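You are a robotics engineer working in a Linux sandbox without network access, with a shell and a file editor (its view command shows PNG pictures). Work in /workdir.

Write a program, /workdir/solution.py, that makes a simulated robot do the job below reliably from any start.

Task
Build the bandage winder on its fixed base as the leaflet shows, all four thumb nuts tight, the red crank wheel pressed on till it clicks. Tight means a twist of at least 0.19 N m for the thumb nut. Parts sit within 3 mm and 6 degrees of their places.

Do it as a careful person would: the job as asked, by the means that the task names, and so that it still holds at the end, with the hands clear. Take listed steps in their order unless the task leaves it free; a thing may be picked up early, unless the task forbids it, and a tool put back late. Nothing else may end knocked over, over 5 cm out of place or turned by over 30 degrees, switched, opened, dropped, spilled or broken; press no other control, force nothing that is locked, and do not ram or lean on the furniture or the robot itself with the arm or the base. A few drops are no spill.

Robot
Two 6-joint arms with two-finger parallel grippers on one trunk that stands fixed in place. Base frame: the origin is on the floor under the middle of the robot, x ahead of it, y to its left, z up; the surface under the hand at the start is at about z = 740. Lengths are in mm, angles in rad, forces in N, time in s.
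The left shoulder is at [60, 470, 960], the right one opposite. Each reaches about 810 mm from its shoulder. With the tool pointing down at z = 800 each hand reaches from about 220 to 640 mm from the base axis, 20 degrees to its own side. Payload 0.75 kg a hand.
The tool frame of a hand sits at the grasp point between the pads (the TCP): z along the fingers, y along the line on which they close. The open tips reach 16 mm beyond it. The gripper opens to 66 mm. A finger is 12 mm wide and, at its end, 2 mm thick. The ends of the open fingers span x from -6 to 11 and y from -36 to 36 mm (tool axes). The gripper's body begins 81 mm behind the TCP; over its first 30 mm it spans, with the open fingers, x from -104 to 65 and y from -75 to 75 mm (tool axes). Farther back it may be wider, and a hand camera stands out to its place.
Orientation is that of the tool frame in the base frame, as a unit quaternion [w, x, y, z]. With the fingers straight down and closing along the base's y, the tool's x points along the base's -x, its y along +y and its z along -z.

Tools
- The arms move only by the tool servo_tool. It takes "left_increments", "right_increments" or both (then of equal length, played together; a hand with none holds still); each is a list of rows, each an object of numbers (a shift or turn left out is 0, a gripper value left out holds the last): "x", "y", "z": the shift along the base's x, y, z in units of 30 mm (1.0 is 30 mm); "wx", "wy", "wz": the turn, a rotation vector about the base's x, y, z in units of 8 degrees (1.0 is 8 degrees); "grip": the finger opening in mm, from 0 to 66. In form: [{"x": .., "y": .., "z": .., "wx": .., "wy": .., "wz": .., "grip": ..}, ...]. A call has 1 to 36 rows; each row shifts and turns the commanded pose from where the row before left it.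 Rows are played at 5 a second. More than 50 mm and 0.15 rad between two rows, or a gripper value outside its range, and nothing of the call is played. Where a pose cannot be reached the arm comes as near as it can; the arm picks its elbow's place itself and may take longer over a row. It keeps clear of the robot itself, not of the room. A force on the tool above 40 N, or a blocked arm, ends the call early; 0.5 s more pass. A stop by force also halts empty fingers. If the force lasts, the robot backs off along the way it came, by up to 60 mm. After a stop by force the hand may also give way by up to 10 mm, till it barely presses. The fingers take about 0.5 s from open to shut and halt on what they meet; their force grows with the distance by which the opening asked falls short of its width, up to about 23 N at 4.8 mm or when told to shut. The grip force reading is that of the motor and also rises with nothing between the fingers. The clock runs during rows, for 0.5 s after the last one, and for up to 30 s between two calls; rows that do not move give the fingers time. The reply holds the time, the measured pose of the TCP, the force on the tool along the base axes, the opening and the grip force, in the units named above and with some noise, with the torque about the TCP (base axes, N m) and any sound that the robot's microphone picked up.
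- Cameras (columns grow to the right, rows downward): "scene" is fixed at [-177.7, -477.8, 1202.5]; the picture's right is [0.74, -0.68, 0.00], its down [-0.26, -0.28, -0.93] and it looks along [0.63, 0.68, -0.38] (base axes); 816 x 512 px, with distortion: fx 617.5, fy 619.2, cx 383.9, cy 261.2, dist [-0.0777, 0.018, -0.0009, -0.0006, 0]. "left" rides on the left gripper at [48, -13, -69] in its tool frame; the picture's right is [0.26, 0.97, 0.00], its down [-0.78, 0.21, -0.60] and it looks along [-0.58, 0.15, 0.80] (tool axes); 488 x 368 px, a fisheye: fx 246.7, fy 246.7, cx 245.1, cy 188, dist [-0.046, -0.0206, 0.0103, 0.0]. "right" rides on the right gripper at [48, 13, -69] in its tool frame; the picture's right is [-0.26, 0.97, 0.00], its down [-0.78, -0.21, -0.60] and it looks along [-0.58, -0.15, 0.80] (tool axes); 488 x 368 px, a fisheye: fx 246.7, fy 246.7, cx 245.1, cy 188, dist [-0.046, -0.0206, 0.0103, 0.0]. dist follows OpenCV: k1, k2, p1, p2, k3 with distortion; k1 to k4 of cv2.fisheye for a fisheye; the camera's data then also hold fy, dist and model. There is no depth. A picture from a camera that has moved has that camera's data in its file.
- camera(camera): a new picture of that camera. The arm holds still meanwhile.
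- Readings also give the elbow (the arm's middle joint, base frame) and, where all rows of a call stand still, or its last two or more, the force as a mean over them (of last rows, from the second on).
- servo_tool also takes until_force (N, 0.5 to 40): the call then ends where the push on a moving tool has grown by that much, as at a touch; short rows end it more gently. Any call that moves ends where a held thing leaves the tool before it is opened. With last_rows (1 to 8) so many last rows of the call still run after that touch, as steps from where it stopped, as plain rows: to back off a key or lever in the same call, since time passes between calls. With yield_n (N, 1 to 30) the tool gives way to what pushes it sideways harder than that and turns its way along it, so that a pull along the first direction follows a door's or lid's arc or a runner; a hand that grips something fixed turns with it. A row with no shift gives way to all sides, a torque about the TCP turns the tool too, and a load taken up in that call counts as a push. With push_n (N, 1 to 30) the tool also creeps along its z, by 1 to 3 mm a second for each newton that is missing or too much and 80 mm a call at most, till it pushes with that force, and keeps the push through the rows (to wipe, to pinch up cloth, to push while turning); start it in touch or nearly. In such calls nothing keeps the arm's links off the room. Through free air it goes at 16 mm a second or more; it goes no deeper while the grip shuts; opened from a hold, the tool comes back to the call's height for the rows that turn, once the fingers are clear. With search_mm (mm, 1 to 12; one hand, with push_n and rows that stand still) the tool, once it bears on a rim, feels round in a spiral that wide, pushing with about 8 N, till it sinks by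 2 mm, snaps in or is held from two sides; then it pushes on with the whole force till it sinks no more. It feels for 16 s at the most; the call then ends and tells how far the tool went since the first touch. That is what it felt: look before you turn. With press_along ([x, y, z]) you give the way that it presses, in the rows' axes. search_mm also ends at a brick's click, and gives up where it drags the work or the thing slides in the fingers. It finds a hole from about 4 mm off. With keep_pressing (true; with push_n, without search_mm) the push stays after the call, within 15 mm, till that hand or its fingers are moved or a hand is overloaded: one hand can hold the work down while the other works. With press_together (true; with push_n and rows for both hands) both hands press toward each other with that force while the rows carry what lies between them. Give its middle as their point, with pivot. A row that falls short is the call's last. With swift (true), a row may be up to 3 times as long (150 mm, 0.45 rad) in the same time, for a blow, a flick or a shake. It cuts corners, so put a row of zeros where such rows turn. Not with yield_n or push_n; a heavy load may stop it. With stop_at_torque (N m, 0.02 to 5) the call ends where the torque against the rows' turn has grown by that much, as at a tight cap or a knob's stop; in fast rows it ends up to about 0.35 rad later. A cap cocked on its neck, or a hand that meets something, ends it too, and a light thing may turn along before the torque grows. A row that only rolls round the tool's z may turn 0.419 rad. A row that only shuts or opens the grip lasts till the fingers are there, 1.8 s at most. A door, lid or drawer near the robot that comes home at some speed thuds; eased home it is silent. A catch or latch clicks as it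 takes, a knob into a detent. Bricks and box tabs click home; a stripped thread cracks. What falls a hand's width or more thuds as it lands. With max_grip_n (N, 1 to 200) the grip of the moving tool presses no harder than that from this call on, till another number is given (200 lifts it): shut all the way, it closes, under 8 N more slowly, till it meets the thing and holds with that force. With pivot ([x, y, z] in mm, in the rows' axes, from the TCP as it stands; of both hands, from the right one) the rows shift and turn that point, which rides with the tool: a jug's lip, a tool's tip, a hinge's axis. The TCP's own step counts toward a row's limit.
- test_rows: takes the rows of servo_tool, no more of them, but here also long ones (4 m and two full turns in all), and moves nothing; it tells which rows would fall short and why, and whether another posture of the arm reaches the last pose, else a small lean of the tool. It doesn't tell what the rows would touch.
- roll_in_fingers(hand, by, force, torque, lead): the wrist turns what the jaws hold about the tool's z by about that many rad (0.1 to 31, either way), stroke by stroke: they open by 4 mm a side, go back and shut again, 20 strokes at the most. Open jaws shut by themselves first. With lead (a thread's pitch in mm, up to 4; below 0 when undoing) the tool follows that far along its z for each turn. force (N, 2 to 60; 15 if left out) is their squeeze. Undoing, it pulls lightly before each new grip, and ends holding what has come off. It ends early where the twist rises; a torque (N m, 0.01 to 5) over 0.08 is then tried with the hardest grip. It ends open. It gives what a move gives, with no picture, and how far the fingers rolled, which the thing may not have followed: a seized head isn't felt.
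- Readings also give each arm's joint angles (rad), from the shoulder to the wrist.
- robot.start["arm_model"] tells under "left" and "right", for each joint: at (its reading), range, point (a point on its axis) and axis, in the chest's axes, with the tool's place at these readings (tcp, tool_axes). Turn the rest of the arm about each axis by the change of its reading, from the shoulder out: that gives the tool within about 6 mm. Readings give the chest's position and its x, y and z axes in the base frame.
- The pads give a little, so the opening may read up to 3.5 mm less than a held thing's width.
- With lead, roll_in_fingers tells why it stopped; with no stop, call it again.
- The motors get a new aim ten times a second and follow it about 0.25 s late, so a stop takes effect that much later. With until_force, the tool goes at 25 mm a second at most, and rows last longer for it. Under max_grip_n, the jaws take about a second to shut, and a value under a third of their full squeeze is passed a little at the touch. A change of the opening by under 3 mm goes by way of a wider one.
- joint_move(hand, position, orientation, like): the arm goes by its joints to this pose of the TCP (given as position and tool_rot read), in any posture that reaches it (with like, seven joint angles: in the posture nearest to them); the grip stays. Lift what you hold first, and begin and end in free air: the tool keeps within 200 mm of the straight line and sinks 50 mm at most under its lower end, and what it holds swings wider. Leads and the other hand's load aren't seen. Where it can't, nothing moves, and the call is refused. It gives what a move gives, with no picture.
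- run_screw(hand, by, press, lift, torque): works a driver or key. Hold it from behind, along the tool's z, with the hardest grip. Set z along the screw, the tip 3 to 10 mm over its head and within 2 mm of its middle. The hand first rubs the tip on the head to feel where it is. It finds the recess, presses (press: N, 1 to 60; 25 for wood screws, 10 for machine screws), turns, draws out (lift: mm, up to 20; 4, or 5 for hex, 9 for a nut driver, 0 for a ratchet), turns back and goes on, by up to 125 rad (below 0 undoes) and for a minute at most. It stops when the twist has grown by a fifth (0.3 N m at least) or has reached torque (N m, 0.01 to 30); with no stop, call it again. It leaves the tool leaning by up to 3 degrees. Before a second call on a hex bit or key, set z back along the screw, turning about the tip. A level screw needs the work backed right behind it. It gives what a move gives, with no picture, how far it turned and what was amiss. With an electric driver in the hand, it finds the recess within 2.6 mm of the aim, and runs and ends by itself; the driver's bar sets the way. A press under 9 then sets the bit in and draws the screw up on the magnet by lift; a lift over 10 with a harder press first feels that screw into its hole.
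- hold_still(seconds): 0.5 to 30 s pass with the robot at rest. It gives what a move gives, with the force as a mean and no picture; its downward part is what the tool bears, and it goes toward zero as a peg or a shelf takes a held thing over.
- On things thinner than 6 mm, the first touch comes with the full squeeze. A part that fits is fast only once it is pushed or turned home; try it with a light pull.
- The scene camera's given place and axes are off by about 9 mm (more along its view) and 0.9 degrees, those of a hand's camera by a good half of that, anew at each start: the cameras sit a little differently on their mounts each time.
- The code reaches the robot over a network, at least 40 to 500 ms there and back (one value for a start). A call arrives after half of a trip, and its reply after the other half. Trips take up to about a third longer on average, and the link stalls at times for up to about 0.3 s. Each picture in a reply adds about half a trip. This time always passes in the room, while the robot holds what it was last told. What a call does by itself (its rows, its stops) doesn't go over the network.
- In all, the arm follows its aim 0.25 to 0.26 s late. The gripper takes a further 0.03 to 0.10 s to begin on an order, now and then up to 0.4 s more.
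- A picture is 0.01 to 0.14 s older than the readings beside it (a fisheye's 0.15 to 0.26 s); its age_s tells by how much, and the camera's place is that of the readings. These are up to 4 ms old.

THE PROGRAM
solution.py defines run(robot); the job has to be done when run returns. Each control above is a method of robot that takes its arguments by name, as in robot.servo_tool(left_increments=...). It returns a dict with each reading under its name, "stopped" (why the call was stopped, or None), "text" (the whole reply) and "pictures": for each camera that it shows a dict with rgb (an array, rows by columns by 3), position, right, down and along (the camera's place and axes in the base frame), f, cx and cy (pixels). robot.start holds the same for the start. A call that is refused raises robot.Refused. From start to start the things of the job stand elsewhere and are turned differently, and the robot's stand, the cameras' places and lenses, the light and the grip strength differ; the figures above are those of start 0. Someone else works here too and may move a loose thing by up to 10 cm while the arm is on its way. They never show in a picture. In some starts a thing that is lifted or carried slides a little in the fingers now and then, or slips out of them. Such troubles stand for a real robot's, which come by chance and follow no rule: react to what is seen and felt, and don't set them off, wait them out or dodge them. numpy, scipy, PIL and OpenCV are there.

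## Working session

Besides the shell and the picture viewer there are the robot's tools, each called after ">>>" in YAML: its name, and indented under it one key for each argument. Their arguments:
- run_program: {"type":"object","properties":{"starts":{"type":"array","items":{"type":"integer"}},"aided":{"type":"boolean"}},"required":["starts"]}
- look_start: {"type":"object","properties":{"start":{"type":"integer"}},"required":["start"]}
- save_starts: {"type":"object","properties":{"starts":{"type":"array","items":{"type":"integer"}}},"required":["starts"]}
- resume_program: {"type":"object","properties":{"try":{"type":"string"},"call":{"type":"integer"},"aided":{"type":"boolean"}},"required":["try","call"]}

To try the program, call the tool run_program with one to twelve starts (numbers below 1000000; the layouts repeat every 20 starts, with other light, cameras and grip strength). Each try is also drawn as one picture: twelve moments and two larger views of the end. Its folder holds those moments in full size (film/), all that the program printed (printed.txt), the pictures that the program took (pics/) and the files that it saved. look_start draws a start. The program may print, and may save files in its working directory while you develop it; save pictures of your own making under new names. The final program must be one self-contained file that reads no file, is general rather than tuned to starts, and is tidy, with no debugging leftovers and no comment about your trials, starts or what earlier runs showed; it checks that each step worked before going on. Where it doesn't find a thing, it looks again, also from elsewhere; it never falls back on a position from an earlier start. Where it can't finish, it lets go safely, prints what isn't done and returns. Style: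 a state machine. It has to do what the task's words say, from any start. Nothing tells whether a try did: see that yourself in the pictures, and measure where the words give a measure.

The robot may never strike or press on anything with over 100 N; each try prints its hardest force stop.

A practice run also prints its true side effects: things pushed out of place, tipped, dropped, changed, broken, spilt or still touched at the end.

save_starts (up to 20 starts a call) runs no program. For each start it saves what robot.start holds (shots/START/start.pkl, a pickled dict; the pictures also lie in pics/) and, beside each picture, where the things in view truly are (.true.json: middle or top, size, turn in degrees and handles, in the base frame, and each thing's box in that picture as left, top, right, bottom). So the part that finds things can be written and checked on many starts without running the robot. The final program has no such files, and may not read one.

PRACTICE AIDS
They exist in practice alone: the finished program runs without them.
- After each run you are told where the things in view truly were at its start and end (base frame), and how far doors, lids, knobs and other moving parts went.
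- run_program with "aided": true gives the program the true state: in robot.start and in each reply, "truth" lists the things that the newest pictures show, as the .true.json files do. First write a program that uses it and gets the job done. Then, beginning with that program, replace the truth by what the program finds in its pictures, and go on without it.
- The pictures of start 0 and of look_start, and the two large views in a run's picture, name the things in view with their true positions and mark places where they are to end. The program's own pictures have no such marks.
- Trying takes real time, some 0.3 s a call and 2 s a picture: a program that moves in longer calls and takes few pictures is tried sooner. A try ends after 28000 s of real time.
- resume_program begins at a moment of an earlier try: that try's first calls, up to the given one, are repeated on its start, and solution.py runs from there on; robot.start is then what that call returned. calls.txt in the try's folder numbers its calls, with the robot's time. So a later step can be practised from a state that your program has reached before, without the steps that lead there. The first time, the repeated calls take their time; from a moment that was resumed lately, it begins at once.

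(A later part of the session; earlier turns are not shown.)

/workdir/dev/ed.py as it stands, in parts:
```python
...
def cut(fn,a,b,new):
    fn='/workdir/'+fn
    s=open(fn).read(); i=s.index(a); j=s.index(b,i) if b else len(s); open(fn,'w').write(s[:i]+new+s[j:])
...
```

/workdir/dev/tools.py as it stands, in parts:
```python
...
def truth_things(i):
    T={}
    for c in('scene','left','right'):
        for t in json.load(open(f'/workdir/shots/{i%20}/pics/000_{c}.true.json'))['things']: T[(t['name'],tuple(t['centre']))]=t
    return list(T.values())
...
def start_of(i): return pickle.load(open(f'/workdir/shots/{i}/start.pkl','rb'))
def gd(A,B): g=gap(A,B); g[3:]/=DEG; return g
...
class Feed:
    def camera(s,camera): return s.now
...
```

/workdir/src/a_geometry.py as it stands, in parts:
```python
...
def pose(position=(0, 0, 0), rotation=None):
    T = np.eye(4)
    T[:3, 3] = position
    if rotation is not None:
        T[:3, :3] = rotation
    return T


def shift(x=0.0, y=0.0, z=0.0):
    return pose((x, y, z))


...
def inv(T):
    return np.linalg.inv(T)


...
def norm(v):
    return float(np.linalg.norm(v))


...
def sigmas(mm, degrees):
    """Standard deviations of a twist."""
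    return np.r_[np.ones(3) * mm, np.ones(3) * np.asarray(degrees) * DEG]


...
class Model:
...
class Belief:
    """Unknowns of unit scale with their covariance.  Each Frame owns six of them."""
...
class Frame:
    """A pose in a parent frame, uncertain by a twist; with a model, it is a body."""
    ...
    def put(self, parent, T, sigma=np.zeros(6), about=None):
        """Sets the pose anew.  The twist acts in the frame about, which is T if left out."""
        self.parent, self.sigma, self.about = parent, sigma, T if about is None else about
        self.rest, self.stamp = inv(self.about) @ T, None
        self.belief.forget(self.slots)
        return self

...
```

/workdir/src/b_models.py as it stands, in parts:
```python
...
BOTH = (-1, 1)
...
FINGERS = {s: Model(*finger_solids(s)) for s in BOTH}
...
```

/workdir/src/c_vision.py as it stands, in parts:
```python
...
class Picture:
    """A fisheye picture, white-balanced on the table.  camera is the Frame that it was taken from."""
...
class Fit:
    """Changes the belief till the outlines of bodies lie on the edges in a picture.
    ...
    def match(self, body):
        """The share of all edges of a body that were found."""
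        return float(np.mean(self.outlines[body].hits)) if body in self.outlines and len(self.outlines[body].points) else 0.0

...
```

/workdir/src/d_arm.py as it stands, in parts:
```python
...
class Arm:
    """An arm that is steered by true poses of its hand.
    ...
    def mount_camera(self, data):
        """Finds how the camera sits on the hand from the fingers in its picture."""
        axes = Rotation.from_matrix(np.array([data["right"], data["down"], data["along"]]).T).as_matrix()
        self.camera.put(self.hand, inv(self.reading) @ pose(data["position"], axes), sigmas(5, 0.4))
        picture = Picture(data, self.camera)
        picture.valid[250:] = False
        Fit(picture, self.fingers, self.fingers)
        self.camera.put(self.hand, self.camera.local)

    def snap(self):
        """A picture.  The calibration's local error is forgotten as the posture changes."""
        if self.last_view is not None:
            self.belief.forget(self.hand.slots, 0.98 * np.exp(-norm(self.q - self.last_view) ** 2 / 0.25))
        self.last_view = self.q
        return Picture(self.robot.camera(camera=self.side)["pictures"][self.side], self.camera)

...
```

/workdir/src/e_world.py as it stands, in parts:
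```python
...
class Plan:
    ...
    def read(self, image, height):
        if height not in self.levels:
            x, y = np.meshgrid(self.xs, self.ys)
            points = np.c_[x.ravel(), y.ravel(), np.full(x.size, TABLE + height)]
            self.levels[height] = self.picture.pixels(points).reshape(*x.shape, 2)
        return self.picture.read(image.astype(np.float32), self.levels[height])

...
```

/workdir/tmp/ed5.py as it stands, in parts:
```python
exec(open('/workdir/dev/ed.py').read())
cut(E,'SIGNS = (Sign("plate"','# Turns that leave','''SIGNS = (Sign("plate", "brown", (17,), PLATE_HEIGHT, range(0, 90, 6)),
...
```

```bash
cd /workdir; cat dev/harness.py dev/base.py dev/x11.py dev/mk.sh dev/ed.py; cat tmp/v.py; cat tmp/l.py tmp/t.py tmp/n.sh; df -h . | tail -1; du -sh runs
```

```text
# ======================= development harness =======================
import gzip as _gz, pickle as _pk, io as _io, time as _time, os as _os, traceback as _tb
np.set_printoptions(precision=2, suppress=True, linewidth=200)
_notes = open('notes.txt', 'w') if globals().get('_LIVE', True) else None
class Logged:
    count = 0
    def __init__(s, robot):
        s.r = robot; s.start = robot.start; s.Refused = robot.Refused; s.f = open('log.pkl', 'wb'); _pk.dump(('start', {'base': Logged.count}, robot.start), s.f)
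    def __getattr__(s, name):
        def call(**k):
            o = getattr(s.r, name)(**k); Logged.count += 1; _pk.dump((name, k, o), s.f); s.f.flush(); return o
        return call
def note(*a):
    t = ' '.join(str(round(float(x), 2)) if isinstance(x, (float, np.floating)) else str(x) for x in a)
    if _notes: _notes.write(f'[{Logged.count}] {t}\n'); _notes.flush()
    elif globals().get('VERBOSE'): print(t)
def _models(): return {**{('M', k): v for k, v in MODELS.items()}, **{('F', k): v for k, v in FINGERS.items()}, **{('G', k): v for k, v in GRIPPER.items()}}
def dump_state(obj, fn):
    ids = {id(v): k for k, v in _models().items()}
    class P(_pk.Pickler):
        def persistent_id(s, o):
            if isinstance(o, Logged): return ('robot', 0)
            if isinstance(o, Model): return ids.get(id(o))
            if isinstance(o, type) and globals().get(o.__name__) is o and o.__module__ == Arm.__module__: return ('class', o.__name__)
        def reducer_override(s, o):
            if isinstance(o, dict) or isinstance(o, type) or type(o).__module__ != Arm.__module__ or not hasattr(o, '__dict__') or callable(o): return NotImplemented
            d = dict(o.__dict__)
            if 'reply' in d: d['reply'] = {k: v for k, v in d['reply'].items() if k != 'pictures'}
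            return (object.__new__, (type(o),), d)
    with _gz.open(fn, 'wb', 1) as f: P(f).dump(obj)
def load_state(fn, robot=None):
    class U(_pk.Unpickler):
        def persistent_load(s, k): return robot if k[0] == 'robot' else globals()[k[1]] if k[0] == 'class' else _models()[k]
    return U(_gz.open(fn, 'rb') if open(fn,'rb').read(2)==b'\x1f\x8b' else open(fn,'rb')).load()
if _notes:
    _os.makedirs('pre', exist_ok=True); _look = World.look
    def _spy(self, arm, *a, **k):
        dump_state(self, f'pre/{Logged.count + 1:04d}.pkl'); return _look(self, arm, *a, **k)
    World.look = _spy
def drive(job,state,until,most=4):
    while state not in until:
        note('STATE',state,job.step.name if job.todo else '', round(job.arm.reply['time']) if job.arm else 0,round(_time.process_time()))
        job.next=state; dump_state(job,f'state_{Logged.count:04d}_{state}.pkl')
        try: state=getattr(job,state)()
        except Trouble as e:
            note('TROUBLE',e); job.failures+=1; state='recover'
            if job.failures>most: return None
    job.next=state; dump_state(job,f'state_{Logged.count:04d}_{state}.pkl')
    return state
def resume(robot,fn):
    import glob
    fn=glob.glob('/workdir/runs/'+fn)[0]; Logged.count=int(fn.split('state_')[1][:4]); r=Logged(robot); job=load_state(fn,r); return r,job
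def g6(a,b): return gap(a,b)/sigmas(1,1)
LIMIT=3300
def run(robot):
    job=None
    try:
        r=Logged(robot); job,state=Job(r),'survey'
        while state:
            now=max(a.reply['time'] for a in job.world.arms)
            note('STATE',state,job.step.name if job.todo else '',round(now),round(_time.process_time()))
            job.next=state; dump_state(job,f'state_{Logged.count:04d}_{state}.pkl')
            try: state=getattr(job,state)()
            except (Trouble,robot.Refused) as e:
                note('TROUBLE',e); print(f'Trouble in {state} at {round(now)}: {str(e)[:100]}'); job.failures+=1; state='recover' if job.part else 'survey'
            if state and (job.failures>MOST_FAILURES or now>LIMIT): state='finish'
    except Exception: note(_tb.format_exc()); print(_tb.format_exc()[-400:])
#!/bin/bash
cd /workdir && cat src/*.py dev/harness.py dev/base.py "$@" > solution.py && python -m py_compile solution.py
def sub(fn,a,b,n=1):
    fn='/workdir/'+fn
    s=open(fn).read(); assert s.count(a)>=1,(fn,a); open(fn,'w').write(s.replace(a,b,n))
def cut(fn,a,b,new):
    fn='/workdir/'+fn
    s=open(fn).read(); i=s.index(a); j=s.index(b,i) if b else len(s); open(fn,'w').write(s[:i]+new+s[j:])
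A,B,C,D,E,F,G=['src/'+n+'.py' for n in ('a_geometry','b_models','c_vision','d_arm','e_world','f_plan','g_job')]
exec(open('/workdir/dev/tools.py').read())
VERBOSE=True; ims=[]; lab=[]; sc=2; search=False; cols=None; crop=(0,0,488,368); plain=False
for arg in sys.argv[1:]:
    if arg.startswith('sc='): sc=float(arg[3:]); continue
    if arg.startswith('cols='): cols=int(arg[5:]); continue
    if arg.startswith('crop='): crop=eval(arg[5:]); continue
    if arg=='search': search=True; continue
    if arg=='plain': plain=True; continue
    run,ns=arg.split(':'); run=run.replace('_','_start'); log=runlog(run)
    for n in map(int,ns.split(',')):
        w,a,f=relook(run,n,search,log); ims.append(show(f.picture,sc=sc,crop=crop) if plain else overlay(w,a,f.picture,sc=sc,crop=crop)); lab.append(f'{run}:{n}')
        print(run,n,' '.join(f'{b.kind}{"*" if b.state=="held" else ""}:{f.match(b):.2f}/{f.share(b):.2f}' for b in f.outlines))
sheet(ims,cols or min(len(ims),2 if sc>1.2 else 4),labels=lab)
exec(open('/workdir/dev/tools.py').read())
run=sys.argv[1].replace('_','_start'); log=runlog(run); base=log[0][1].get('base',0)
for n in range(int(sys.argv[2]),int(sys.argv[3])+1):
    name,k,o=log[n-base]
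    side='left' if 'left_increments' in k or k.get('camera')=='left' or k.get('hand')=='left' else 'right'
    rows=k.get(side+'_increments',[]); tot=np.sum([[r.get(a,0) for a in('x','y','z','wx','wy','wz')] for r in rows],axis=0)*[30,30,30,8,8,8] if rows else ''
    print(n,name,side,len(rows),tot,{a:b for a,b in k.items() if 'increments' not in a} if name!='camera' else '',*( [o['time'],o[side+'_position'],'F',o[side+'_wrist_force'],'T',o[side+'_ft_torque'],o[side+'_gripper_width'],(o['stopped'] or '')[:200],o.get('sound','')] if name!='camera' else []))
exec(open('/workdir/dev/tools.py').read())
run=sys.argv[1].replace('_','_start'); log=runlog(run); base=log[0][1].get('base',0); last=None
for n in range(int(sys.argv[3]),int(sys.argv[4])+1):
    o=log[n-base][2]
    t=[(t['centre'],t['size'],t['yaw']) for t in o.get('truth',[]) if sys.argv[2] in t['name']]
    if t and t!=last: print(n,t); last=t
    extra=[l for l in o['text'].split('\n') if not l.startswith(('left','right','time','chest','stops so','stopped','truth'))]
    if extra and log[n-base][0]!='camera': print(n,extra)
#!/bin/bash
# usage: n.sh run_start from to
awk -v a=$2 -v b=${3:-99999} '{n=substr($1,2,length($1)-2)+0; if(n>=a&&n<=b) print}' /workdir/runs/${1/_/_start}/notes.txt | grep -v "identify" | cut -c1-${W:-170}
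/dev/vda        252G  7.7G   74G  10% /
6.1G	runs
```

```bash
cd /workdir; cat tmp/rp.py tmp/fm2.py tmp/fm.py tmp/h.py tmp/q.py; cat dev/tools.py
```

```text
# replay states of a run with the logged replies: rp.py 018_3 from_call to_call
exec(open('/workdir/dev/tools.py').read().replace('/workdir/src/',os.environ.get('SRC','/workdir/src')+'/') if (os:=__import__('os')) else '')
run=sys.argv[1].replace('_','_start'); a0,b0=int(sys.argv[2]),int(sys.argv[3]); log=runlog(run); base=log[0][1].get('base',0)
class Done(Exception): pass
class Rep:
    def __getattr__(s,name):
        if name.startswith('__'): raise AttributeError
        def call(**k):
            Logged.count+=1
            if Logged.count>b0: raise Done
            assert log[Logged.count-base][0]==name,(Logged.count,name); return log[Logged.count-base][2]
        return call
fn=[f for f in sorted(glob.glob(f'/workdir/runs/{run}/state_*'),key=os.path.getmtime) if int(f.split('state_')[1][:4])<=a0][-1]
Logged.count=int(fn.split('state_')[1][:4]); job=load_state(fn,Rep()); VERBOSE=True; state=job.next
_push=Arm.push
def push(s,path,*a,**k):
    q0=s.q; c0=s.command; lag=_push(s,path,*a,**k); f=lambda v:(v*1000).round().astype(int)
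    if Logged.count>=a0: print(Logged.count,len(path),'want',f(path[-1]-q0),'lag0',f(c0-q0),'lag',f(lag),'miss',f(s.q-path[-1]),'mm',gap(s.poses(path[-1]),s.T)[:3].round(1),'bend',round(s.q[2]-s.chain.lean,2))
    return lag
if not os.environ.get('Q'): Arm.push=push
try:
    while state:
        try: state=getattr(job,state)()
        except Trouble as e: print('TROUBLE',e); job.failures+=1; state='recover'
except Done: pass
exec(open('/workdir/dev/tools.py').read())
ims=[];lab=[]
for run,side in (('018_start3','left'),('018_start10','right'),('018_start2','right'),('018_start9','left')):
    st=pickle.load(open(f'/workdir/runs/{run}/log.pkl','rb'))[2]; r=Feed(); r.start=st; a=Arm(r,Belief(),side); data=st['pictures'][side]
    axes=Rotation.from_matrix(np.array([data["right"],data["down"],data["along"]]).T).as_matrix(); T0=inv(a.reading)@pose(data['position'],axes)
    p=Picture(data,a.camera); p.valid[250:]=False
    ims.append(show(p,[Outline(p,b,a.fingers).search(2) for b in a.fingers],sc=1.8,crop=(0,70,488,290)))
    res=[]
    for d in [(0,0,0),(0,0,8),(0,0,-8),(4,0,0),(-4,0,0),(0,4,0),(0,-4,0)]:
        a.camera.put(a.hand,T0@shift(*d),sigmas(5,.4)); fit=Fit(p,a.fingers,a.fingers); res.append((np.mean([fit.match(b) for b in a.fingers]),a.camera.local))
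        print(run,side,d,round(res[-1][0],2),[round(fit.match(b),2) for b in a.fingers],gd(T0,a.camera.local))
    a.camera.put(a.hand,max(res,key=lambda r:r[0])[1]); ims.append(show(p,[Outline(p,b,a.fingers).search(2) for b in a.fingers],sc=1.8,crop=(0,70,488,290)))
sheet(ims[:4],2)
exec(open('/workdir/dev/tools.py').read())
import itertools
for run in sys.argv[1:]:
    f=open(f'/workdir/runs/{run}/log.pkl','rb'); log=[pickle.load(f) for _ in range(60)]
    r=Feed(); r.start=log[0][2]; w=World(r); out={'left':[],'right':[]}
    for n,k,o in log[1:]:
        if n=='servo_tool':
            for a in w.arms: a.read(o)
        else:
            a=getattr(w,k['camera']); p=Picture(o['pictures'][a.side],a.camera); p.valid[250:]=False
            if len(out[a.side])>=7 or (a.width<60 and len(out[a.side])<4): continue
            c0=a.camera.local; a.camera.put(a.hand,c0,sigmas(3,.3)); m0=np.mean([np.mean(Outline(p,b,a.fingers).search(2).hits) for b in a.fingers])
            fit=Fit(p,a.fingers,a.fingers); d=(a.camera.local-c0)[:3,3]; m1=np.mean([fit.match(b) for b in a.fingers]); fit.undo(); a.camera.put(a.hand,c0)
            out[a.side].append((m0,m1,*d))
    for s,v in out.items(): v=np.array(v); print(run,s,'m0',np.median(v[:,0]).round(2),'m1',np.median(v[:,1]).round(2),'d',np.median(v[:,2:],axis=0).round(1),'sd',v[:,2:].std(axis=0).round(1))
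exec(open('/workdir/dev/tools.py').read())
run=sys.argv[1].replace('_','_start'); look,a0,b0,step=map(int,sys.argv[2:6]); log=runlog(run)
w,a,f=relook(run,look,False,log); S=inv(w.plate.T@STEPS[step].seat); cmds={n:c for n,c,q,o in track_commands(run,a.side)}
for n in range(a0,b0+1):
    name,k,o=log[n]
    if name=='camera': print(n,'camera'); continue
    a.read(o); T=S@a.T; tips=apply(T,[(4,s*a.width/2,16) for s in BOTH]); C=S@a.poses(cmds[n][-1])
    print(n,len(k[a.side+'_increments']),'pad',apply(T,PAD).round(1),'tips z',tips[:,2].round(1),'w',a.width,'F',a.force,'yaw',round(heading(T)))
exec(open('/workdir/dev/tools.py').read())
run=sys.argv[1].replace('_','_start'); side=sys.argv[2]; a,b=map(int,sys.argv[3:5])
print(Chain(runlog(run)[0][2],side).limits.T)
for n,c,q,o in track_commands(run,side):
    if a<=n<=b: print(n,'cmd',c[-1].round(3),'q',q.round(3),'d',((q-c[-1])*1000).round(),o[side+'_wrist_force'],[l for l in o['text'].split('\n') if not l.startswith(('left','right','time','chest','stops so','stopped','truth'))])
import glob,json,pickle,sys,os,time
for f in sorted(glob.glob('/workdir/src/*.py')): exec(compile(open(f).read(),f,'exec'))
_LIVE=False; exec(compile(open("/workdir/dev/harness.py").read(),"harness","exec"))
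np.set_printoptions(precision=2,suppress=True,linewidth=170)
def runlog(run):
    f=open(glob.glob(f'/workdir/runs/{run}/log.pkl')[0],'rb'); out=[]
    while True:
        try: out.append(pickle.load(f))
        except Exception: break
    return out
def show(p,outlines=(),sc=2,crop=None,pts=(),gamma=.7):
    im=(np.clip(p.rgb/1.7,0,1)**gamma*255).astype(np.uint8)[:,:,::-1]
    x0,y0,x1,y1=crop or (0,0,im.shape[1],im.shape[0])
    im=cv2.warpAffine(np.ascontiguousarray(im),np.array([[sc,0,-x0*sc],[0,sc,-y0*sc]],float),(int((x1-x0)*sc),int((y1-y0)*sc)),flags=cv2.INTER_CUBIC)
    for o in outlines:
        px=p.project(apply(inv(p.T)@o.body.T,o.points)); m=o.misses()
        for q,w,e in zip(px,o.weight,m):
            c=(0,255,0) if w>.3 and abs(e)<1.2 else (0,0,255) if w>.3 else (255,0,255)
            cv2.circle(im,tuple(int(v) for v in np.rint((q-(x0,y0))*sc*16)),12,c,-1,cv2.LINE_AA,4)
    for q in pts: cv2.drawMarker(im,tuple(int(v) for v in np.rint((np.array(q)-(x0,y0))*sc)),(0,255,255),cv2.MARKER_CROSS,8)
    return im
def sheet(ims,cols,fn='/workdir/tmp/a.png',labels=None):
    h=max(i.shape[0] for i in ims); w=max(i.shape[1] for i in ims)
    ims=[cv2.copyMakeBorder(i,0,h-i.shape[0],0,w-i.shape[1],0) for i in ims]
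    for k,i in enumerate(ims): cv2.putText(i,str(labels[k] if labels else k),(3,16),0,0.5,(0,255,255),1)
    while len(ims)%cols: ims.append(np.zeros_like(ims[0]))
    cv2.imwrite(fn,np.vstack([np.hstack(ims[j:j+cols]) for j in range(0,len(ims),cols)]))
KIND={'winder cheek':'cheek','brass bearing':'bearing','clamp bar':'bar','guide roller':'roller','winder spindle':'spindle','thumb nut':'nut','crank wheel':'wheel','notched rest':'rack'}
def truth_things(i):
    T={}
    for c in('scene','left','right'):
        for t in json.load(open(f'/workdir/shots/{i%20}/pics/000_{c}.true.json'))['things']: T[(t['name'],tuple(t['centre']))]=t
    return list(T.values())
def truth_pose(t):
    k=KIND.get(t['name'])
    if not k: return None
    x,y,z=t['centre']
    return k,(flat(x,y,z,t['yaw'])@shift(y=10*(k=='spindle')) if k in('roller','spindle') else flat(x,y,z-t['size'][2]/2,t['yaw']+(0 if k=='wheel' else 90)))
BASES={i:(490,120) for i in range(20)}; BASES.update({0:(440,170),3:(440,70),4:(490,70),10:(440,70),16:(440,70),18:(440,70),19:(440,70)})
def start_of(i): return pickle.load(open(f'/workdir/shots/{i}/start.pkl','rb'))
def gd(A,B): g=gap(A,B); g[3:]/=DEG; return g
BASES.update({8:(540,70),9:(490,70)})
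def seats():
    P=np.eye(4); out=[]
    out+=[('cheek',shift(y=s*70)) for s in (1,-1)]
    out+=[('roller',shift(x,0,f+3.85)) for x,f in ROLLER_SLOTS]
    out+=[('bearing',shift(NOTCH_X,s*70,NOTCH_FLOOR)) for s in (1,-1)]
    out+=[('spindle',shift(NOTCH_X,0,SPINDLE_HEIGHT))]
    out+=[('bar',shift(0,s*70,56)) for s in (1,-1)]
    out+=[('nut',shift(a*70,b*70,68)) for a in (1,-1) for b in (1,-1)]
    out+=[('wheel',shift(NOTCH_X,SPINDLE_STOP,SPINDLE_HEIGHT)@turn('x',90))]
    return out
def true_world(i):
    class R: start=start_of(i)
    w=World(R()); w.plate.lay(flat(*BASES[i],758),np.zeros(6))
    for x in map(truth_pose,truth_things(i)):
        if x and w.of(x[0],'unseen'): w.of(x[0],'unseen')[0].lay(x[1],np.zeros(6))
    return w
class Feed:
    def camera(s,camera): return s.now
def relook(run,n,search=False,log=None):
    """world after redoing the look of call n"""
    log=log or runlog(run); r=Feed(); base=log[0][1].get('base',0); name,k,r.now=log[n-base]; assert name=='camera',name
    fn=f'/workdir/runs/{run}/pre/{n:04d}.pkl'
    if os.path.exists(fn): w=load_state(fn,r)
    else:
        c=[f for f in sorted(glob.glob(f'/workdir/runs/{run}/state_*')) if int(f.split('state_')[1][:4])<n][-1]; w=load_state(c,r).world
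        for a in w.arms: a.read(log[n-1][2] if log[n-1][0]!='camera' else log[n-2][2])
    a=w.left if k['camera']=='left' else w.right
    return w,a,w.look(a,search)
def overlay(w,a,p,**k): return show(p,[Outline(p,b,w.hiding(a)).search(2) for b in w.known()],**k)
def track_commands(run,side):
    """yields call number, dead-reckoned joint commands of all rows (less sag), measured q"""
    log=runlog(run); st=log[0][2]; ch=Chain(st,side)
    def rd(o):
        w,x,y,z=o[side+'_tool_rot']; return inv(ch.shoulder)@pose(o[side+'_position'],Rotation.from_quat([x,y,z,w]).as_matrix())
    q=ch.inverse(rd(st)); C=ch.forward(q+Arm.SAG*ch.weight(q))
    for n,(name,k,o) in enumerate(log):
        if name=='servo_tool' and side+'_increments' in k:
            Cs=[]
            for r in k[side+'_increments']:
                C=moved(C,np.array([r.get(a,0) for a in ('x','y','z','wx','wy','wz')])*sigmas(30,8)); Cs.append(C)
            c=ch.inverse(np.array(Cs)); yield n,c-Arm.SAG*ch.weight(c),ch.inverse(rd(o)),o
            if o['stopped']: C=rd(o)
BASES[12]=(540,70)
def topview(w,extra=(),sc=1.0):
    im=np.full((int(620*sc),int(1000*sc),3),235,np.uint8); px=lambda P: np.rint(np.c_[560-P[:,1],830-P[:,0]]*sc).astype(np.int32)
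    col=dict(plate=(60,90,140),rack=(120,190,220),cheek=(200,100,30),roller=(190,230,240),bearing=(0,190,220),spindle=(130,130,130),bar=(80,150,200),nut=(0,0,0),wheel=(0,0,220))
    rr,cc=np.nonzero(w.strangers>0)
    for q in px(np.c_[AREA_X[cc],AREA_Y[rr]]): cv2.circle(im,tuple(map(int,q)),1,(200,160,200),-1)
    for p in w.known():
        for s in p.model.solids: cv2.fillConvexPoly(im,cv2.convexHull(px(apply(p.T,s.points))),(200,200,200) if p.kind=='plate' and s.material==MATERIAL['steel'] else col[p.kind])
    for P in extra:
        for q in px(P): cv2.circle(im,tuple(map(int,q)),1,(0,160,0),-1)
    for s in(1,-1): cv2.circle(im,tuple(map(int,px(np.array([[60,s*470]]))[0])),int(600*sc),(160,160,160),1); cv2.circle(im,tuple(map(int,px(np.array([[60,s*470]]))[0])),int(700*sc),(160,160,160),1)
    return im
```

```bash
cd /workdir; cat > tmp/fm3.py <<'E'
exec(open('/workdir/dev/tools.py').read())
BL={s:Model(FINGERS[s].solids[0]) for s in BOTH}
for i in range(20):
  for side in ('left','right'):
    st=start_of(i); r=Feed(); r.start=st; a=Arm(r,Belief(),side); data=st['pictures'][side]
    axes=Rotation.from_matrix(np.array([data["right"],data["down"],data["along"]]).T).as_matrix(); T0=inv(a.reading)@pose(data['position'],axes)
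    out=[f'{i:2} {side:5} old {gd(T0,a.camera.local)[:3].round(1)}']
    for M in (FINGERS,BL):
        b=Belief(); cam=Frame(b); fs=[Frame(b,M[s]).put(None,shift(y=s*a.width/2)) for s in BOTH]; hid=fs
        p=Picture(data,cam); p.valid[250:]=False; res=[]
        for d in [(0,0,0),(0,0,8),(0,0,-8),(4,0,0),(-4,0,0),(0,4,0),(0,-4,0)]:
            cam.put(None,T0@shift(*d),sigmas(5,.4)); fit=Fit(p,fs,hid); res.append((np.mean([fit.match(x) for x in fs]),gd(T0,cam.local)[:3]))
        best=max(res,key=lambda r:r[0]); out.append(f'{res[0][0]:.2f} best {best[0]:.2f} {best[1].round(1)} agree {sum(norm(r[1]-best[1])<1.2 for r in res)}')
    print(' | '.join(out))
E
OMP_NUM_THREADS=1 python tmp/fm3.py
```

```text
 0 left  old [-1.3  4.   4.4] | 0.88 best 0.88 [-1.3  4.   4.4] agree 7 | 0.82 best 0.82 [-1.3  4.   4.5] agree 7
 0 right old [-3.1  1.3  9.9] | 0.89 best 0.90 [-3.1  1.3  9.9] agree 6 | 0.83 best 0.83 [-3.2  1.3  9.9] agree 6
 1 left  old [-1.5  6.4  2.1] | 0.86 best 0.87 [-1.5  6.4  2.2] agree 7 | 0.80 best 0.80 [-1.5  6.4  2.2] agree 7
 1 right old [-1.6 -1.6  7.1] | 0.86 best 0.86 [-1.6 -1.6  7.1] agree 7 | 0.82 best 0.82 [-1.6 -1.5  7. ] agree 7
 2 left  old [-4.2 -1.1  7.8] | 0.91 best 0.92 [-4.2 -1.2  7.8] agree 7 | 0.82 best 0.83 [-4.2 -1.1  7.8] agree 7
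 2 right old [ 6.  -0.1 -7.2] | 0.75 best 0.75 [ 6.  -0.  -7.2] agree 5 | 0.77 best 0.77 [ 5.9 -0.1 -7.1] agree 7
 3 left  old [ 4.5 -3.7 -3.6] | 0.60 best 0.72 [  7.3  -2.7 -11.1] agree 2 | 0.78 best 0.78 [  7.3  -2.7 -10.8] agree 6
 3 right old [-4.7 -2.1 -1.4] | 0.75 best 0.77 [-4.7 -2.1 -1.4] agree 7 | 0.69 best 0.72 [-4.6 -2.1 -1.3] agree 7
 4 left  old [-4.3  5.8  6.7] | 0.90 best 0.91 [-4.2  5.8  6.6] agree 7 | 0.80 best 0.81 [-4.3  5.8  6.7] agree 5
 4 right old [-0.7  2.3 -5.9] | 0.74 best 0.76 [-2.7 -0.8  1.5] agree 1 | 0.74 best 0.75 [-0.8  2.4 -5.8] agree 7
 5 left  old [-4.9  1.2  3.3] | 0.82 best 0.82 [-4.9  1.2  3.3] agree 7 | 0.75 best 0.75 [-4.9  1.3  3.4] agree 7
 5 right old [ 5.1  7.1 -0.7] | 0.73 best 0.74 [ 5.2  7.1 -0.9] agree 4 | 0.79 best 0.79 [ 5.1  7.1 -0.7] agree 4
 6 left  old [ 3.1  4.5 -0.9] | 0.83 best 0.83 [ 3.   4.5 -0.8] agree 7 | 0.81 best 0.81 [ 3.   4.5 -0.8] agree 7
 6 right old [3.  2.2 0.7] | 0.79 best 0.80 [3.1 2.2 0.6] agree 7 | 0.77 best 0.78 [3.1 2.2 0.6] agree 7
 7 left  old [1.8 3.4 3.2] | 0.85 best 0.85 [1.8 3.4 3.2] agree 7 | 0.82 best 0.82 [1.8 3.4 3.2] agree 7
 7 right old [1.6 0.1 2.5] | 0.85 best 0.85 [1.5 0.1 2.6] agree 7 | 0.82 best 0.83 [1.5 0.1 2.6] agree 7
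 8 left  old [ 0.4  2.4 -1. ] | 0.81 best 0.82 [ 0.3  2.4 -0.9] agree 7 | 0.77 best 0.78 [ 0.4  2.4 -0.9] agree 7
 8 right old [-3.2 -3.8 -3.5] | 0.76 best 0.78 [-3.1 -3.8 -3.6] agree 6 | 0.74 best 0.75 [-3.2 -3.8 -3.5] agree 7
 9 left  old [ 0.6 -2.1 -5.6] | 0.77 best 0.78 [ 0.6 -2.  -5.6] agree 7 | 0.75 best 0.75 [ 0.7 -2.1 -5.5] agree 7
 9 right old [-0.7 -3.   4.2] | 0.83 best 0.84 [-0.7 -3.   4.1] agree 7 | 0.78 best 0.79 [-0.7 -3.   4.1] agree 7
10 left  old [-4.3  2.5  3.6] | 0.88 best 0.88 [-4.3  2.5  3.6] agree 7 | 0.79 best 0.80 [-4.3  2.5  3.7] agree 7
10 right old [ 0.5 -2.  -2.1] | 0.64 best 0.78 [ 2.3 -3.2 -7.8] agree 3 | 0.75 best 0.76 [ 2.3 -3.2 -7.7] agree 7
11 left  old [-1.7 -0.5  0.7] | 0.84 best 0.84 [-1.7 -0.5  0.7] agree 7 | 0.79 best 0.79 [-1.7 -0.5  0.7] agree 7
11 right old [ 4.9 -4.7  4.9] | 0.96 best 0.96 [ 4.9 -4.7  4.9] agree 6 | 0.87 best 0.87 [ 4.9 -4.8  4.9] agree 5
12 left  old [ 7.4 -0.2 -7.2] | 0.76 best 0.76 [ 7.4 -0.2 -7.2] agree 5 | 0.78 best 0.78 [ 7.3 -0.2 -7.1] agree 7
12 right old [-0.4 -2.  -2.8] | 0.78 best 0.78 [-0.4 -2.  -2.8] agree 7 | 0.75 best 0.75 [-0.4 -2.  -2.9] agree 7
13 left  old [ 0.3  1.2 -1.4] | 0.66 best 0.74 [ 3.   2.7 -9.5] agree 2 | 0.75 best 0.76 [ 3.   2.8 -9.5] agree 6
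13 right old [ 2.1  1.  -5.5] | 0.75 best 0.75 [ 2.2  1.  -5.6] agree 5 | 0.77 best 0.77 [ 2.1  1.  -5.6] agree 7
14 left  old [ 4.5 -1.6 -2.3] | 0.79 best 0.79 [ 4.5 -1.5 -2.3] agree 7 | 0.82 best 0.82 [ 4.5 -1.6 -2.3] agree 7
14 right old [-5.2 -3.3  4.7] | 0.85 best 0.86 [-5.2 -3.4  4.7] agree 7 | 0.75 best 0.76 [-5.2 -3.3  4.7] agree 6
15 left  old [ 5.2  0.1 -2.3] | 0.78 best 0.78 [ 5.2  0.1 -2.3] agree 7 | 0.79 best 0.80 [ 5.2  0.1 -2.2] agree 7
15 right old [ 0.8 -2.4  7.2] | 0.87 best 0.88 [ 0.8 -2.4  7.3] agree 7 | 0.84 best 0.84 [ 0.8 -2.4  7.2] agree 7
16 left  old [ 1.2 -0.9  1. ] | 0.83 best 0.83 [ 1.2 -0.9  1. ] agree 7 | 0.83 best 0.83 [ 1.2 -0.9  1. ] agree 7
16 right old [-0.7 -0.1 -4.9] | 0.77 best 0.77 [-0.7 -0.1 -4.9] agree 7 | 0.76 best 0.76 [-0.8  0.  -4.8] agree 7
17 left  old [ 3.2  6.3 -3.9] | 0.80 best 0.81 [ 3.1  6.3 -3.9] agree 5 | 0.77 best 0.77 [ 3.2  6.3 -3.8] agree 6
17 right old [ 0.1 -1.4 10.1] | 0.93 best 0.95 [ 0.1 -1.4 10. ] agree 6 | 0.85 best 0.86 [ 0.1 -1.4 10. ] agree 7
18 left  old [-1.5  1.6  4.6] | 0.88 best 0.88 [-1.4  1.6  4.5] agree 7 | 0.84 best 0.84 [-1.4  1.6  4.6] agree 7
18 right old [-1.1 -1.1  3.6] | 0.86 best 0.86 [-1.1 -1.1  3.5] agree 7 | 0.82 best 0.82 [-1.1 -1.1  3.5] agree 7
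19 left  old [-4.4 -3.3 -1.2] | 0.82 best 0.83 [-4.5 -3.3 -1.1] agree 7 | 0.77 best 0.77 [-4.4 -3.3 -1.1] agree 7
19 right old [-2.4  0.9  0.9] | 0.84 best 0.84 [-2.4  0.9  0.9] agree 7 | 0.78 best 0.79 [-2.4  0.9  0.9] agree 7
```

```bash
cd /workdir; python - <<'E'
exec(open('/workdir/dev/ed.py').read())
cut(D,'''        self.camera.put(self.hand, inv(self.reading) @ pose(data["position"], axes), sigmas(5, 0.4))''','''    def snap(self):''','''        given, belief, results = inv(self.reading) @ pose(data["position"], axes), Belief(), []
        blades = [Frame(belief, Model(FINGERS[s].solids[0])).put(None, shift(y=s * self.width / 2)) for s in BOTH]
        picture = Picture(data, Frame(belief))
        picture.valid[250:] = False
        for guess in [np.zeros(3), *np.diag((4, 4, 8)), *np.diag((-4, -4, -8))]:
            picture.camera.put(None, given @ shift(*guess), sigmas(5, 0.4))
            fit = Fit(picture, blades, blades)
            results.append((sum(map(fit.match, blades)), picture.T))
        self.camera.put(self.hand, max(results, key=lambda result: result[0])[1])

''')
E
W=150 tmp/n.sh 018_4 925 960 | head -50; python tmp/l.py 018_4 936 950 | cut -c1-330
```

```text
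[930] TROUBLE no nut was found
[930] STATE recover near left nut 2318 512
[933] STATE choose near left nut 2324 515
[933] STATE search near left nut 2324 515
[935] STATE choose near left nut 2332 517
[935] route near left nut 3.55 right False False [ 413.1  -231.59  761.  ] [ 0.  0. -1.]
[935] STATE pick near left nut 2332 525
[937]   seen unseen [ 0.31  0.    0.    0.    0.   -0.36]
[937] TROUBLE the nut is not where it was
[937] STATE recover near left nut 2348 526
[940] STATE choose near left nut 2352 527
[940] STATE search near left nut 2352 527
936 servo_tool right 26 [ 179.72   -3.96 -104.99   -2.4     0.12  -90.98] {} 2347.6 [407.0, -234.6, 829.3] F [1.2, 1.3, 2.2] T [-0.07, 0.09, 0.0] 38.1  
937 camera right 0  
938 servo_tool right 2 [0. 0. 0. 0. 0. 0.] {} 2350.1 [407.1, -235.2, 828.1] F [-1.0, -0.4, 1.3] T [0.09, -0.14, -0.02] 44.3  
939 servo_tool right 8 [ 5.17  3.51 58.05  1.56 -2.3  -0.13] {} 2352.3 [405.9, -234.9, 868.5] F [-0.2, -0.5, -4.0] T [0.04, -0.18, 0.05] 44.3  
940 camera right 0  
941 servo_tool right 36 [ 17.15  -2.85  46.28   0.67   2.2  180.92] {} 2361.4 [426.4, -235.4, 929.3] F [-6.8, -4.5, -1.2] T [0.13, -0.11, -0.05] 44.3  
942 servo_tool right 4 [0. 0. 0. 0. 0. 0.] {} 2362.8 [426.7, -235.2, 929.5] F [-6.5, -3.9, -1.2] T [0.12, -0.08, -0.02] 44.3  
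943 camera right 0  
944 servo_tool right 36 [ -45.16    1.8     9.94    1.88    0.58 -180.18] {} 2372.9 [383.7, -232.6, 930.2] F [6.6, 4.4, -0.2] T [-0.02, 0.09, 0.05] 44.3  
945 servo_tool right 3 [0. 0. 0. 0. 0. 0.] {} 2374.1 [383.6, -232.7, 930.2] F [6.0, 5.0, -1.0] T [-0.02, 0.12, 0.0] 44.3  
946 camera right 0  
947 servo_tool right 10 [-81.33  -7.81  70.7   -0.31   0.57   0.  ] {} 2377.8 [306.5, -239.3, 1005.9] F [6.1, 5.2, 1.2] T [0.06, -0.15, 0.0] 44.3  
948 camera right 0  
949 servo_tool right 11 [133.77 -17.56 -16.66  -0.36   0.98   0.08] {} 2382.2 [434.3, -257.7, 993.8] F [-7.8, -4.1, -2.8] T [0.0, -0.11, -0.05] 44.3  
950 camera right 0  
```

```bash
cd /workdir; grep -n "stopped" runs/018_start*/notes.txt | cut -c1-260 | awk -F: '{c[$1]++; if(c[$1]<=4) print}'
```

```text
runs/018_start10/notes.txt:866:[944] TROUBLE the left arm was stopped: stopped in row 15 (left hand): the force on the tool passed its limit at 40 N (the readings are from after the stop); the commanded pose is now the measured one
runs/018_start10/notes.txt:871:[948] TROUBLE the left arm was stopped: stopped in row 8 (left hand): the arm was blocked (hand on something outside); the commanded pose is now the measured one
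runs/018_start10/notes.txt:876:[952] TROUBLE the left arm was stopped: stopped in row 12 (left hand): the force on the tool passed its limit at 58 N (the readings are from after the stop); the commanded pose is now the measured one
runs/018_start10/notes.txt:883:[956] TROUBLE the left arm was stopped: stopped in row 4 (left hand): the force on the tool passed its limit at 40 N (the readings are from after the stop); the commanded pose is now the measured one
runs/018_start11/notes.txt:365:[305] TROUBLE the left arm was stopped: stopped in row 8 (left hand): the held thing left the tool; the commanded pose is now the measured one
runs/018_start3/notes.txt:392:[311] TROUBLE the right arm was stopped: stopped in row 7 (right hand): the force on the tool passed its limit at 40 N (the readings are from after the stop); the commanded pose is now the measured one
runs/018_start3/notes.txt:737:[717] TROUBLE the left arm was stopped: stopped in row 4 (left hand): the force on the tool passed its limit at 40 N (the readings are from after the stop); the commanded pose is now the measured one
runs/018_start3/notes.txt:773:[757] TROUBLE the left arm was stopped: stopped in row 4 (left hand): the force on the tool passed its limit at 40 N (the readings are from after the stop); the commanded pose is now the measured one
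runs/018_start3/notes.txt:809:[797] TROUBLE the left arm was stopped: stopped in row 6 (left hand): the force on the tool passed its limit at 48 N (the readings are from after the stop); the commanded pose is now the measured one
runs/018_start4/notes.txt:944:[971] TROUBLE the left arm was stopped: stopped in row 16 (left hand): the force on the tool passed its limit at 56 N (the readings are from after the stop); the commanded pose is now the measured one
runs/018_start7/notes.txt:448:[381] TROUBLE the left arm was stopped: stopped in row 7 (left hand): the force on the tool passed its limit at 40 N (the readings are from after the stop); the commanded pose is now the measured one
runs/018_start7/notes.txt:907:[907] TROUBLE the left arm was stopped: stopped in row 4 (left hand): the force on the tool passed its limit at 40 N (the readings are from after the stop); the commanded pose is now the measured one
runs/018_start8/notes.txt:44:[31] TROUBLE the right arm was stopped: stopped in row 1 (right hand): the held thing left the tool; the commanded pose is now the measured one
runs/018_start9/notes.txt:251:[198] TROUBLE the right arm was stopped: stopped in row 8 (right hand): the held thing left the tool; the commanded pose is now the measured one
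```

```bash
cd /workdir; python tmp/l.py 018_4 964 975 | cut -c1-200; python tmp/q.py 018_4 left 962 975 | cut -c1-200;  python tmp/l.py 018_10 938 950 | cut -c1-200; python tmp/q.py 018_10 left 938 950 | cut -c1-200
```

```text
964 servo_tool left 11 [-123.86   31.87   44.11    0.29   -1.4     0.16] {} 2429.3 [435.8, 395.3, 994.2] F [7.6, -1.6, 1.7] T [0.01, 0.16, 0.03] 32.3  
965 camera left 0  
966 servo_tool left 10 [-129.71    6.29    2.66    0.01    0.83    5.16] {} 2433.8 [307.8, 402.5, 1005.2] F [6.0, -0.8, 1.6] T [-0.06, -0.06, -0.02] 32.3  
967 camera left 0  
968 servo_tool left 2 [0. 0. 0. 0. 0. 0.] {} 2438.0 [307.3, 402.4, 1005.0] F [-1.0, -0.5, -0.7] T [0.01, -0.12, 0.02] 38.5  
969 servo_tool left 8 [ 0.67 -0.25 44.34 -0.14 -0.45  0.01] {} 2440.2 [306.0, 402.9, 1044.4] F [0.8, 0.1, -3.3] T [-0.07, -0.14, -0.01] 38.5  
970 camera left 0  
971 servo_tool left 23 [ -48.83  255.28 -128.44    0.21    0.81  -95.07] {} 2446.7 [301.6, 591.7, 955.7] F [-3.5, -4.1, -1.9] T [0.28, 0.01, 0.02] 38.5 stopped in row 16 (left hand): the force on the 
972 servo_tool left 2 [0. 0. 0. 0. 0. 0.] {} 2448.4 [301.4, 591.6, 955.8] F [-1.5, -1.1, -0.5] T [0.12, -0.09, -0.01] 44.4  
973 servo_tool left 9 [-0.99  1.31 47.16  0.71 -1.1   0.25] {} 2450.8 [301.4, 592.6, 994.7] F [-0.6, -3.6, -6.1] T [0.24, -0.17, 0.11] 44.4  
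974 camera left 0  
975 servo_tool left 18 [-129.1  -171.75  -76.21   -2.19    3.64   66.67] {} 2458.7 [173.4, 425.0, 930.1] F [3.6, -1.3, 0.8] T [0.02, 0.01, -0.05] 44.4  
[[-3.05 -1.82  0.03 -3.05 -1.83 -3.05]
 [ 3.05  1.22  3.11  3.05  2.2   3.05]]
962 cmd [0.19 0.57 1.12 0.03 1.46 0.19] q [0.2  0.57 1.09 0.03 1.5  0.19] d [ 11.   1. -31.  -3.  36.  -0.] [-10.9, 2.1, -2.0] []
964 cmd [0.18 0.07 1.69 0.03 1.35 0.18] q [0.18 0.1  1.67 0.03 1.38 0.17] d [  5.  27. -20.   5.  24.  -9.] [7.6, -1.6, 1.7] []
966 cmd [ 0.24 -0.35  2.11  0.02  1.35  0.34] q [ 0.25 -0.32  2.09  0.02  1.37  0.33] d [  5.  27. -21.   2.  17.  -4.] [6.0, -0.8, 1.6] []
968 cmd [ 0.24 -0.35  2.11  0.02  1.35  0.34] q [ 0.25 -0.32  2.09  0.02  1.37  0.33] d [  6.  27. -21.   1.  18.  -4.] [-1.0, -0.5, -0.7] []
969 cmd [ 0.24 -0.36  1.98  0.02  1.5   0.34] q [ 0.25 -0.34  1.97  0.02  1.51  0.34] d [ 6. 28. -5.  0. 16. -4.] [0.8, 0.1, -3.3] []
971 cmd [-0.77 -0.14  2.21  0.01  1.11 -2.34] q [-0.49 -0.22  2.17  0.04  1.2  -1.69] d [279. -80. -47.  31.  95. 652.] [-3.5, -4.1, -1.9] []
972 cmd [-0.49 -0.21  2.17  0.04  1.2  -1.69] q [-0.49 -0.22  2.17  0.04  1.2  -1.69] d [ -0. -14.  -2.   0.   0.   2.] [-1.5, -1.1, -0.5] []
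973 cmd [-0.5  -0.27  2.06  0.04  1.35 -1.68] q [-0.49 -0.26  2.07  0.03  1.34 -1.67] d [ 6. 11.  3. -4. -6. 10.] [-0.6, -3.6, -6.1] []
975 cmd [ 0.36 -0.78  2.66  0.04  1.25  0.34] q [ 0.34 -0.77  2.63  0.03  1.27  0.32] d [-18.  19. -24. -10.  25. -14.] [3.6, -1.3, 0.8] []
938 camera left 0  
939 servo_tool left 11 [120.56 -29.49 -34.53   0.33  -0.26  -0.93] {} 2430.2 [559.0, 353.7, 960.3] F [-10.9, 2.1, -3.2] T [-0.09, -0.18, 0.02] 32.1  
940 camera left 0  
941 servo_tool left 2 [0. 0. 0. 0. 0. 0.] {} 2433.2 [559.4, 353.6, 960.4] F [-0.7, -0.2, 1.6] T [-0.03, 0.17, -0.04] 38.0  
942 servo_tool left 9 [-0.93  0.13 41.22 -0.01 -0.31 -0.95] {} 2435.7 [559.3, 353.4, 1001.3] F [-12.3, 1.9, -3.8] T [-0.07, -0.15, 0.04] 38.0  
943 camera left 0  
944 servo_tool left 23 [-288.86  262.39  -72.78   -3.6     5.     93.76] {} 2440.8 [380.0, 545.6, 967.7] F [-4.9, -2.2, -1.2] T [-0.09, 0.12, -0.02] 38.0 stopped in row 15 (left hand): the force on th
945 servo_tool left 2 [0. 0. 0. 0. 0. 0.] {} 2442.1 [381.1, 546.3, 967.9] F [-4.6, -2.6, -1.7] T [0.01, -0.01, -0.02] 44.5  
946 servo_tool left 8 [-0.41  1.39 48.52  0.36 -1.5  -1.31] {} 2444.4 [384.7, 546.9, 1006.4] F [-0.2, -3.3, -5.2] T [0.2, -0.12, -0.04] 44.5  
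947 camera left 0  
948 servo_tool left 30 [-131.38   92.19  -85.24  -10.47   10.85  129.63] {} 2448.2 [379.2, 543.4, 1004.1] F [-5.3, -1.8, -3.6] T [0.06, -0.23, 0.1] 44.5 stopped in row 8 (left hand): the arm was block
949 servo_tool left 2 [0. 0. 0. 0. 0. 0.] {} 2449.4 [379.6, 544.0, 1004.0] F [-2.4, -0.4, -1.4] T [-0.02, 0.05, -0.01] 50.5  
950 servo_tool left 8 [-2.55  1.31 48.08  0.72 -1.19 -1.05] {} 2451.7 [379.5, 545.2, 1042.4] F [0.1, -1.4, -5.8] T [0.19, -0.1, -0.07] 50.5  
[[-3.05 -1.82  0.03 -3.05 -1.83 -3.05]
 [ 3.05  1.22  3.11  3.05  2.2   3.05]]
939 cmd [0.18 0.6  1.07 0.14 1.49 0.23] q [0.18 0.57 1.08 0.13 1.49 0.22] d [ -3. -28.   3. -11.   8. -10.] [-10.9, 2.1, -3.2] []
941 cmd [0.18 0.6  1.07 0.14 1.49 0.23] q [0.18 0.57 1.08 0.13 1.49 0.22] d [ -2. -28.   2. -11.   6. -10.] [-0.7, -0.2, 1.6] []
942 cmd [0.18 0.59 0.95 0.14 1.61 0.23] q [0.18 0.57 0.94 0.13 1.62 0.22] d [ -2. -23.  -5. -11.  11.  -9.] [-12.3, 1.9, -3.8] []
944 cmd [-0.7  -0.25  2.31  0.15  1.07  0.92] q [-0.32 -0.07  1.97  0.15  1.22  0.63] d [ 381.  189. -342.   -4.  153. -287.] [-4.9, -2.2, -1.2] []
945 cmd [-0.32 -0.05  1.97  0.15  1.22  0.63] q [-0.32 -0.06  1.96  0.15  1.22  0.62] d [ -2. -14.  -7.   3.  -0. -14.] [-4.6, -2.6, -1.7] []
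946 cmd [-0.32 -0.1   1.86  0.14  1.36  0.62] q [-0.32 -0.08  1.85  0.14  1.35  0.61] d [ 6. 19. -9. -0. -8. -8.] [-0.2, -3.3, -5.2] []
948 cmd [-0.84 -0.26  2.31  0.16  1.07  2.34] q [-0.32 -0.12  1.9   0.16  1.32  0.66] d [  521.   142.  -414.     4.   247. -1683.] [-5.3, -1.8, -3.6] []
949 cmd [-0.32 -0.1   1.9   0.16  1.32  0.66] q [-0.32 -0.11  1.9   0.16  1.32  0.65] d [  1. -14.  -6.  -2.   1.  -5.] [-2.4, -0.4, -1.4] []
950 cmd [-0.32 -0.14  1.79  0.15  1.45  0.66] q [-0.32 -0.13  1.79  0.15  1.45  0.65] d [ 5. 10.  1. -4. -8. -8.] [0.1, -1.4, -5.8] []
```

View /workdir/shots/4/pics/000_scene.png

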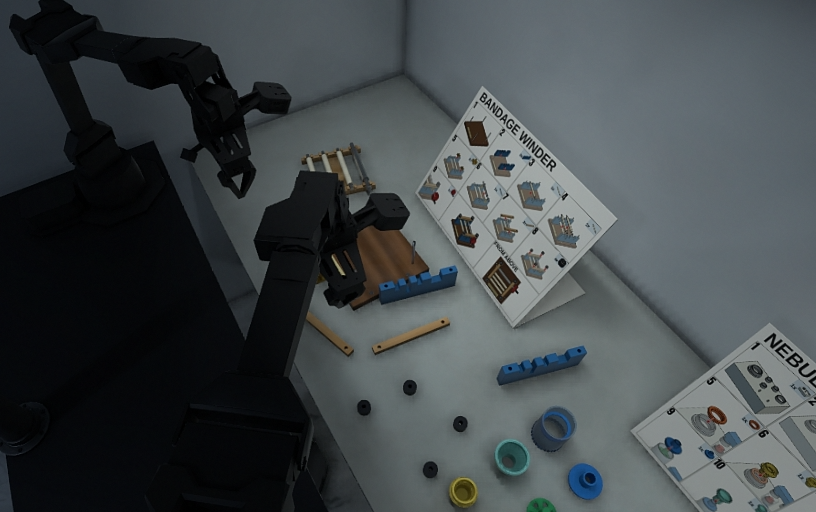

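```bash
cd /workdir; cat > tmp/ext.py <<'E'
exec(open('/workdir/dev/tools.py').read())
import collections
R=collections.defaultdict(list)
for i in range(20):
    for t in truth_things(i): R[t['name']].append((*t['centre'],*t['size']))
for k,v in R.items(): v=np.array(v); print(k,len(v),v[:,:3].min(0),v[:,:3].max(0),np.median(v[:,3:],axis=0))
E
python tmp/ext.py; OMP_NUM_THREADS=1 python tmp/v.py sc=1.2 plain 018_4:967,974 018_10:947
```

```text
winder cheek 40 [ 269. -331.  768.] [661. 133. 768.] [ 16. 166.  56.]
brass bearing 40 [284. -85. 750.] [733. 532. 750.] [23. 32. 20.]
clamp bar 40 [ 300. -339.  746.] [687. 126. 746.] [ 16. 166.  12.]
guide roller 60 [321. 267. 760.] [604. 415. 760.] [ 14.  14. 154.]
winder spindle 20 [441. 269. 761.] [644. 413. 761.] [ 18.  18. 188.]
thumb nut 80 [ 263. -375.  748.] [642. 260. 748.] [25. 25. 16.]
crank wheel 20 [267.  80. 762.] [662. 509. 762.] [52. 52. 44.]
round face mask 1 [ 425. -335.  767.] [ 425. -335.  767.] [58. 58. 54.]
solution cup 5 [ 380. -435.  758.] [ 380. -385.  758.] [47. 47. 37.]
notched rest 14 [381. 277. 751.] [548. 405. 751.] [150. 160.  22.]
018_start4 967 plate:0.82/0.72 rack:0.69/0.60 cheek:0.72/0.51 roller:1.00/1.00 roller:0.90/0.90 roller:0.43/0.49 bar:0.90/0.70 wheel:0.53/0.52
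018_start4 974 plate:0.80/0.57 rack:0.61/0.56 cheek:0.40/0.48 cheek:0.75/0.60 bearing:0.78/0.81 spindle:0.44/0.39 bar:0.64/0.51 nut:0.71/0.79 nut:0.72/0.85 nut:0.63/0.75 wheel:0.63/0.65
018_start10 947 rack:0.74/0.69
```

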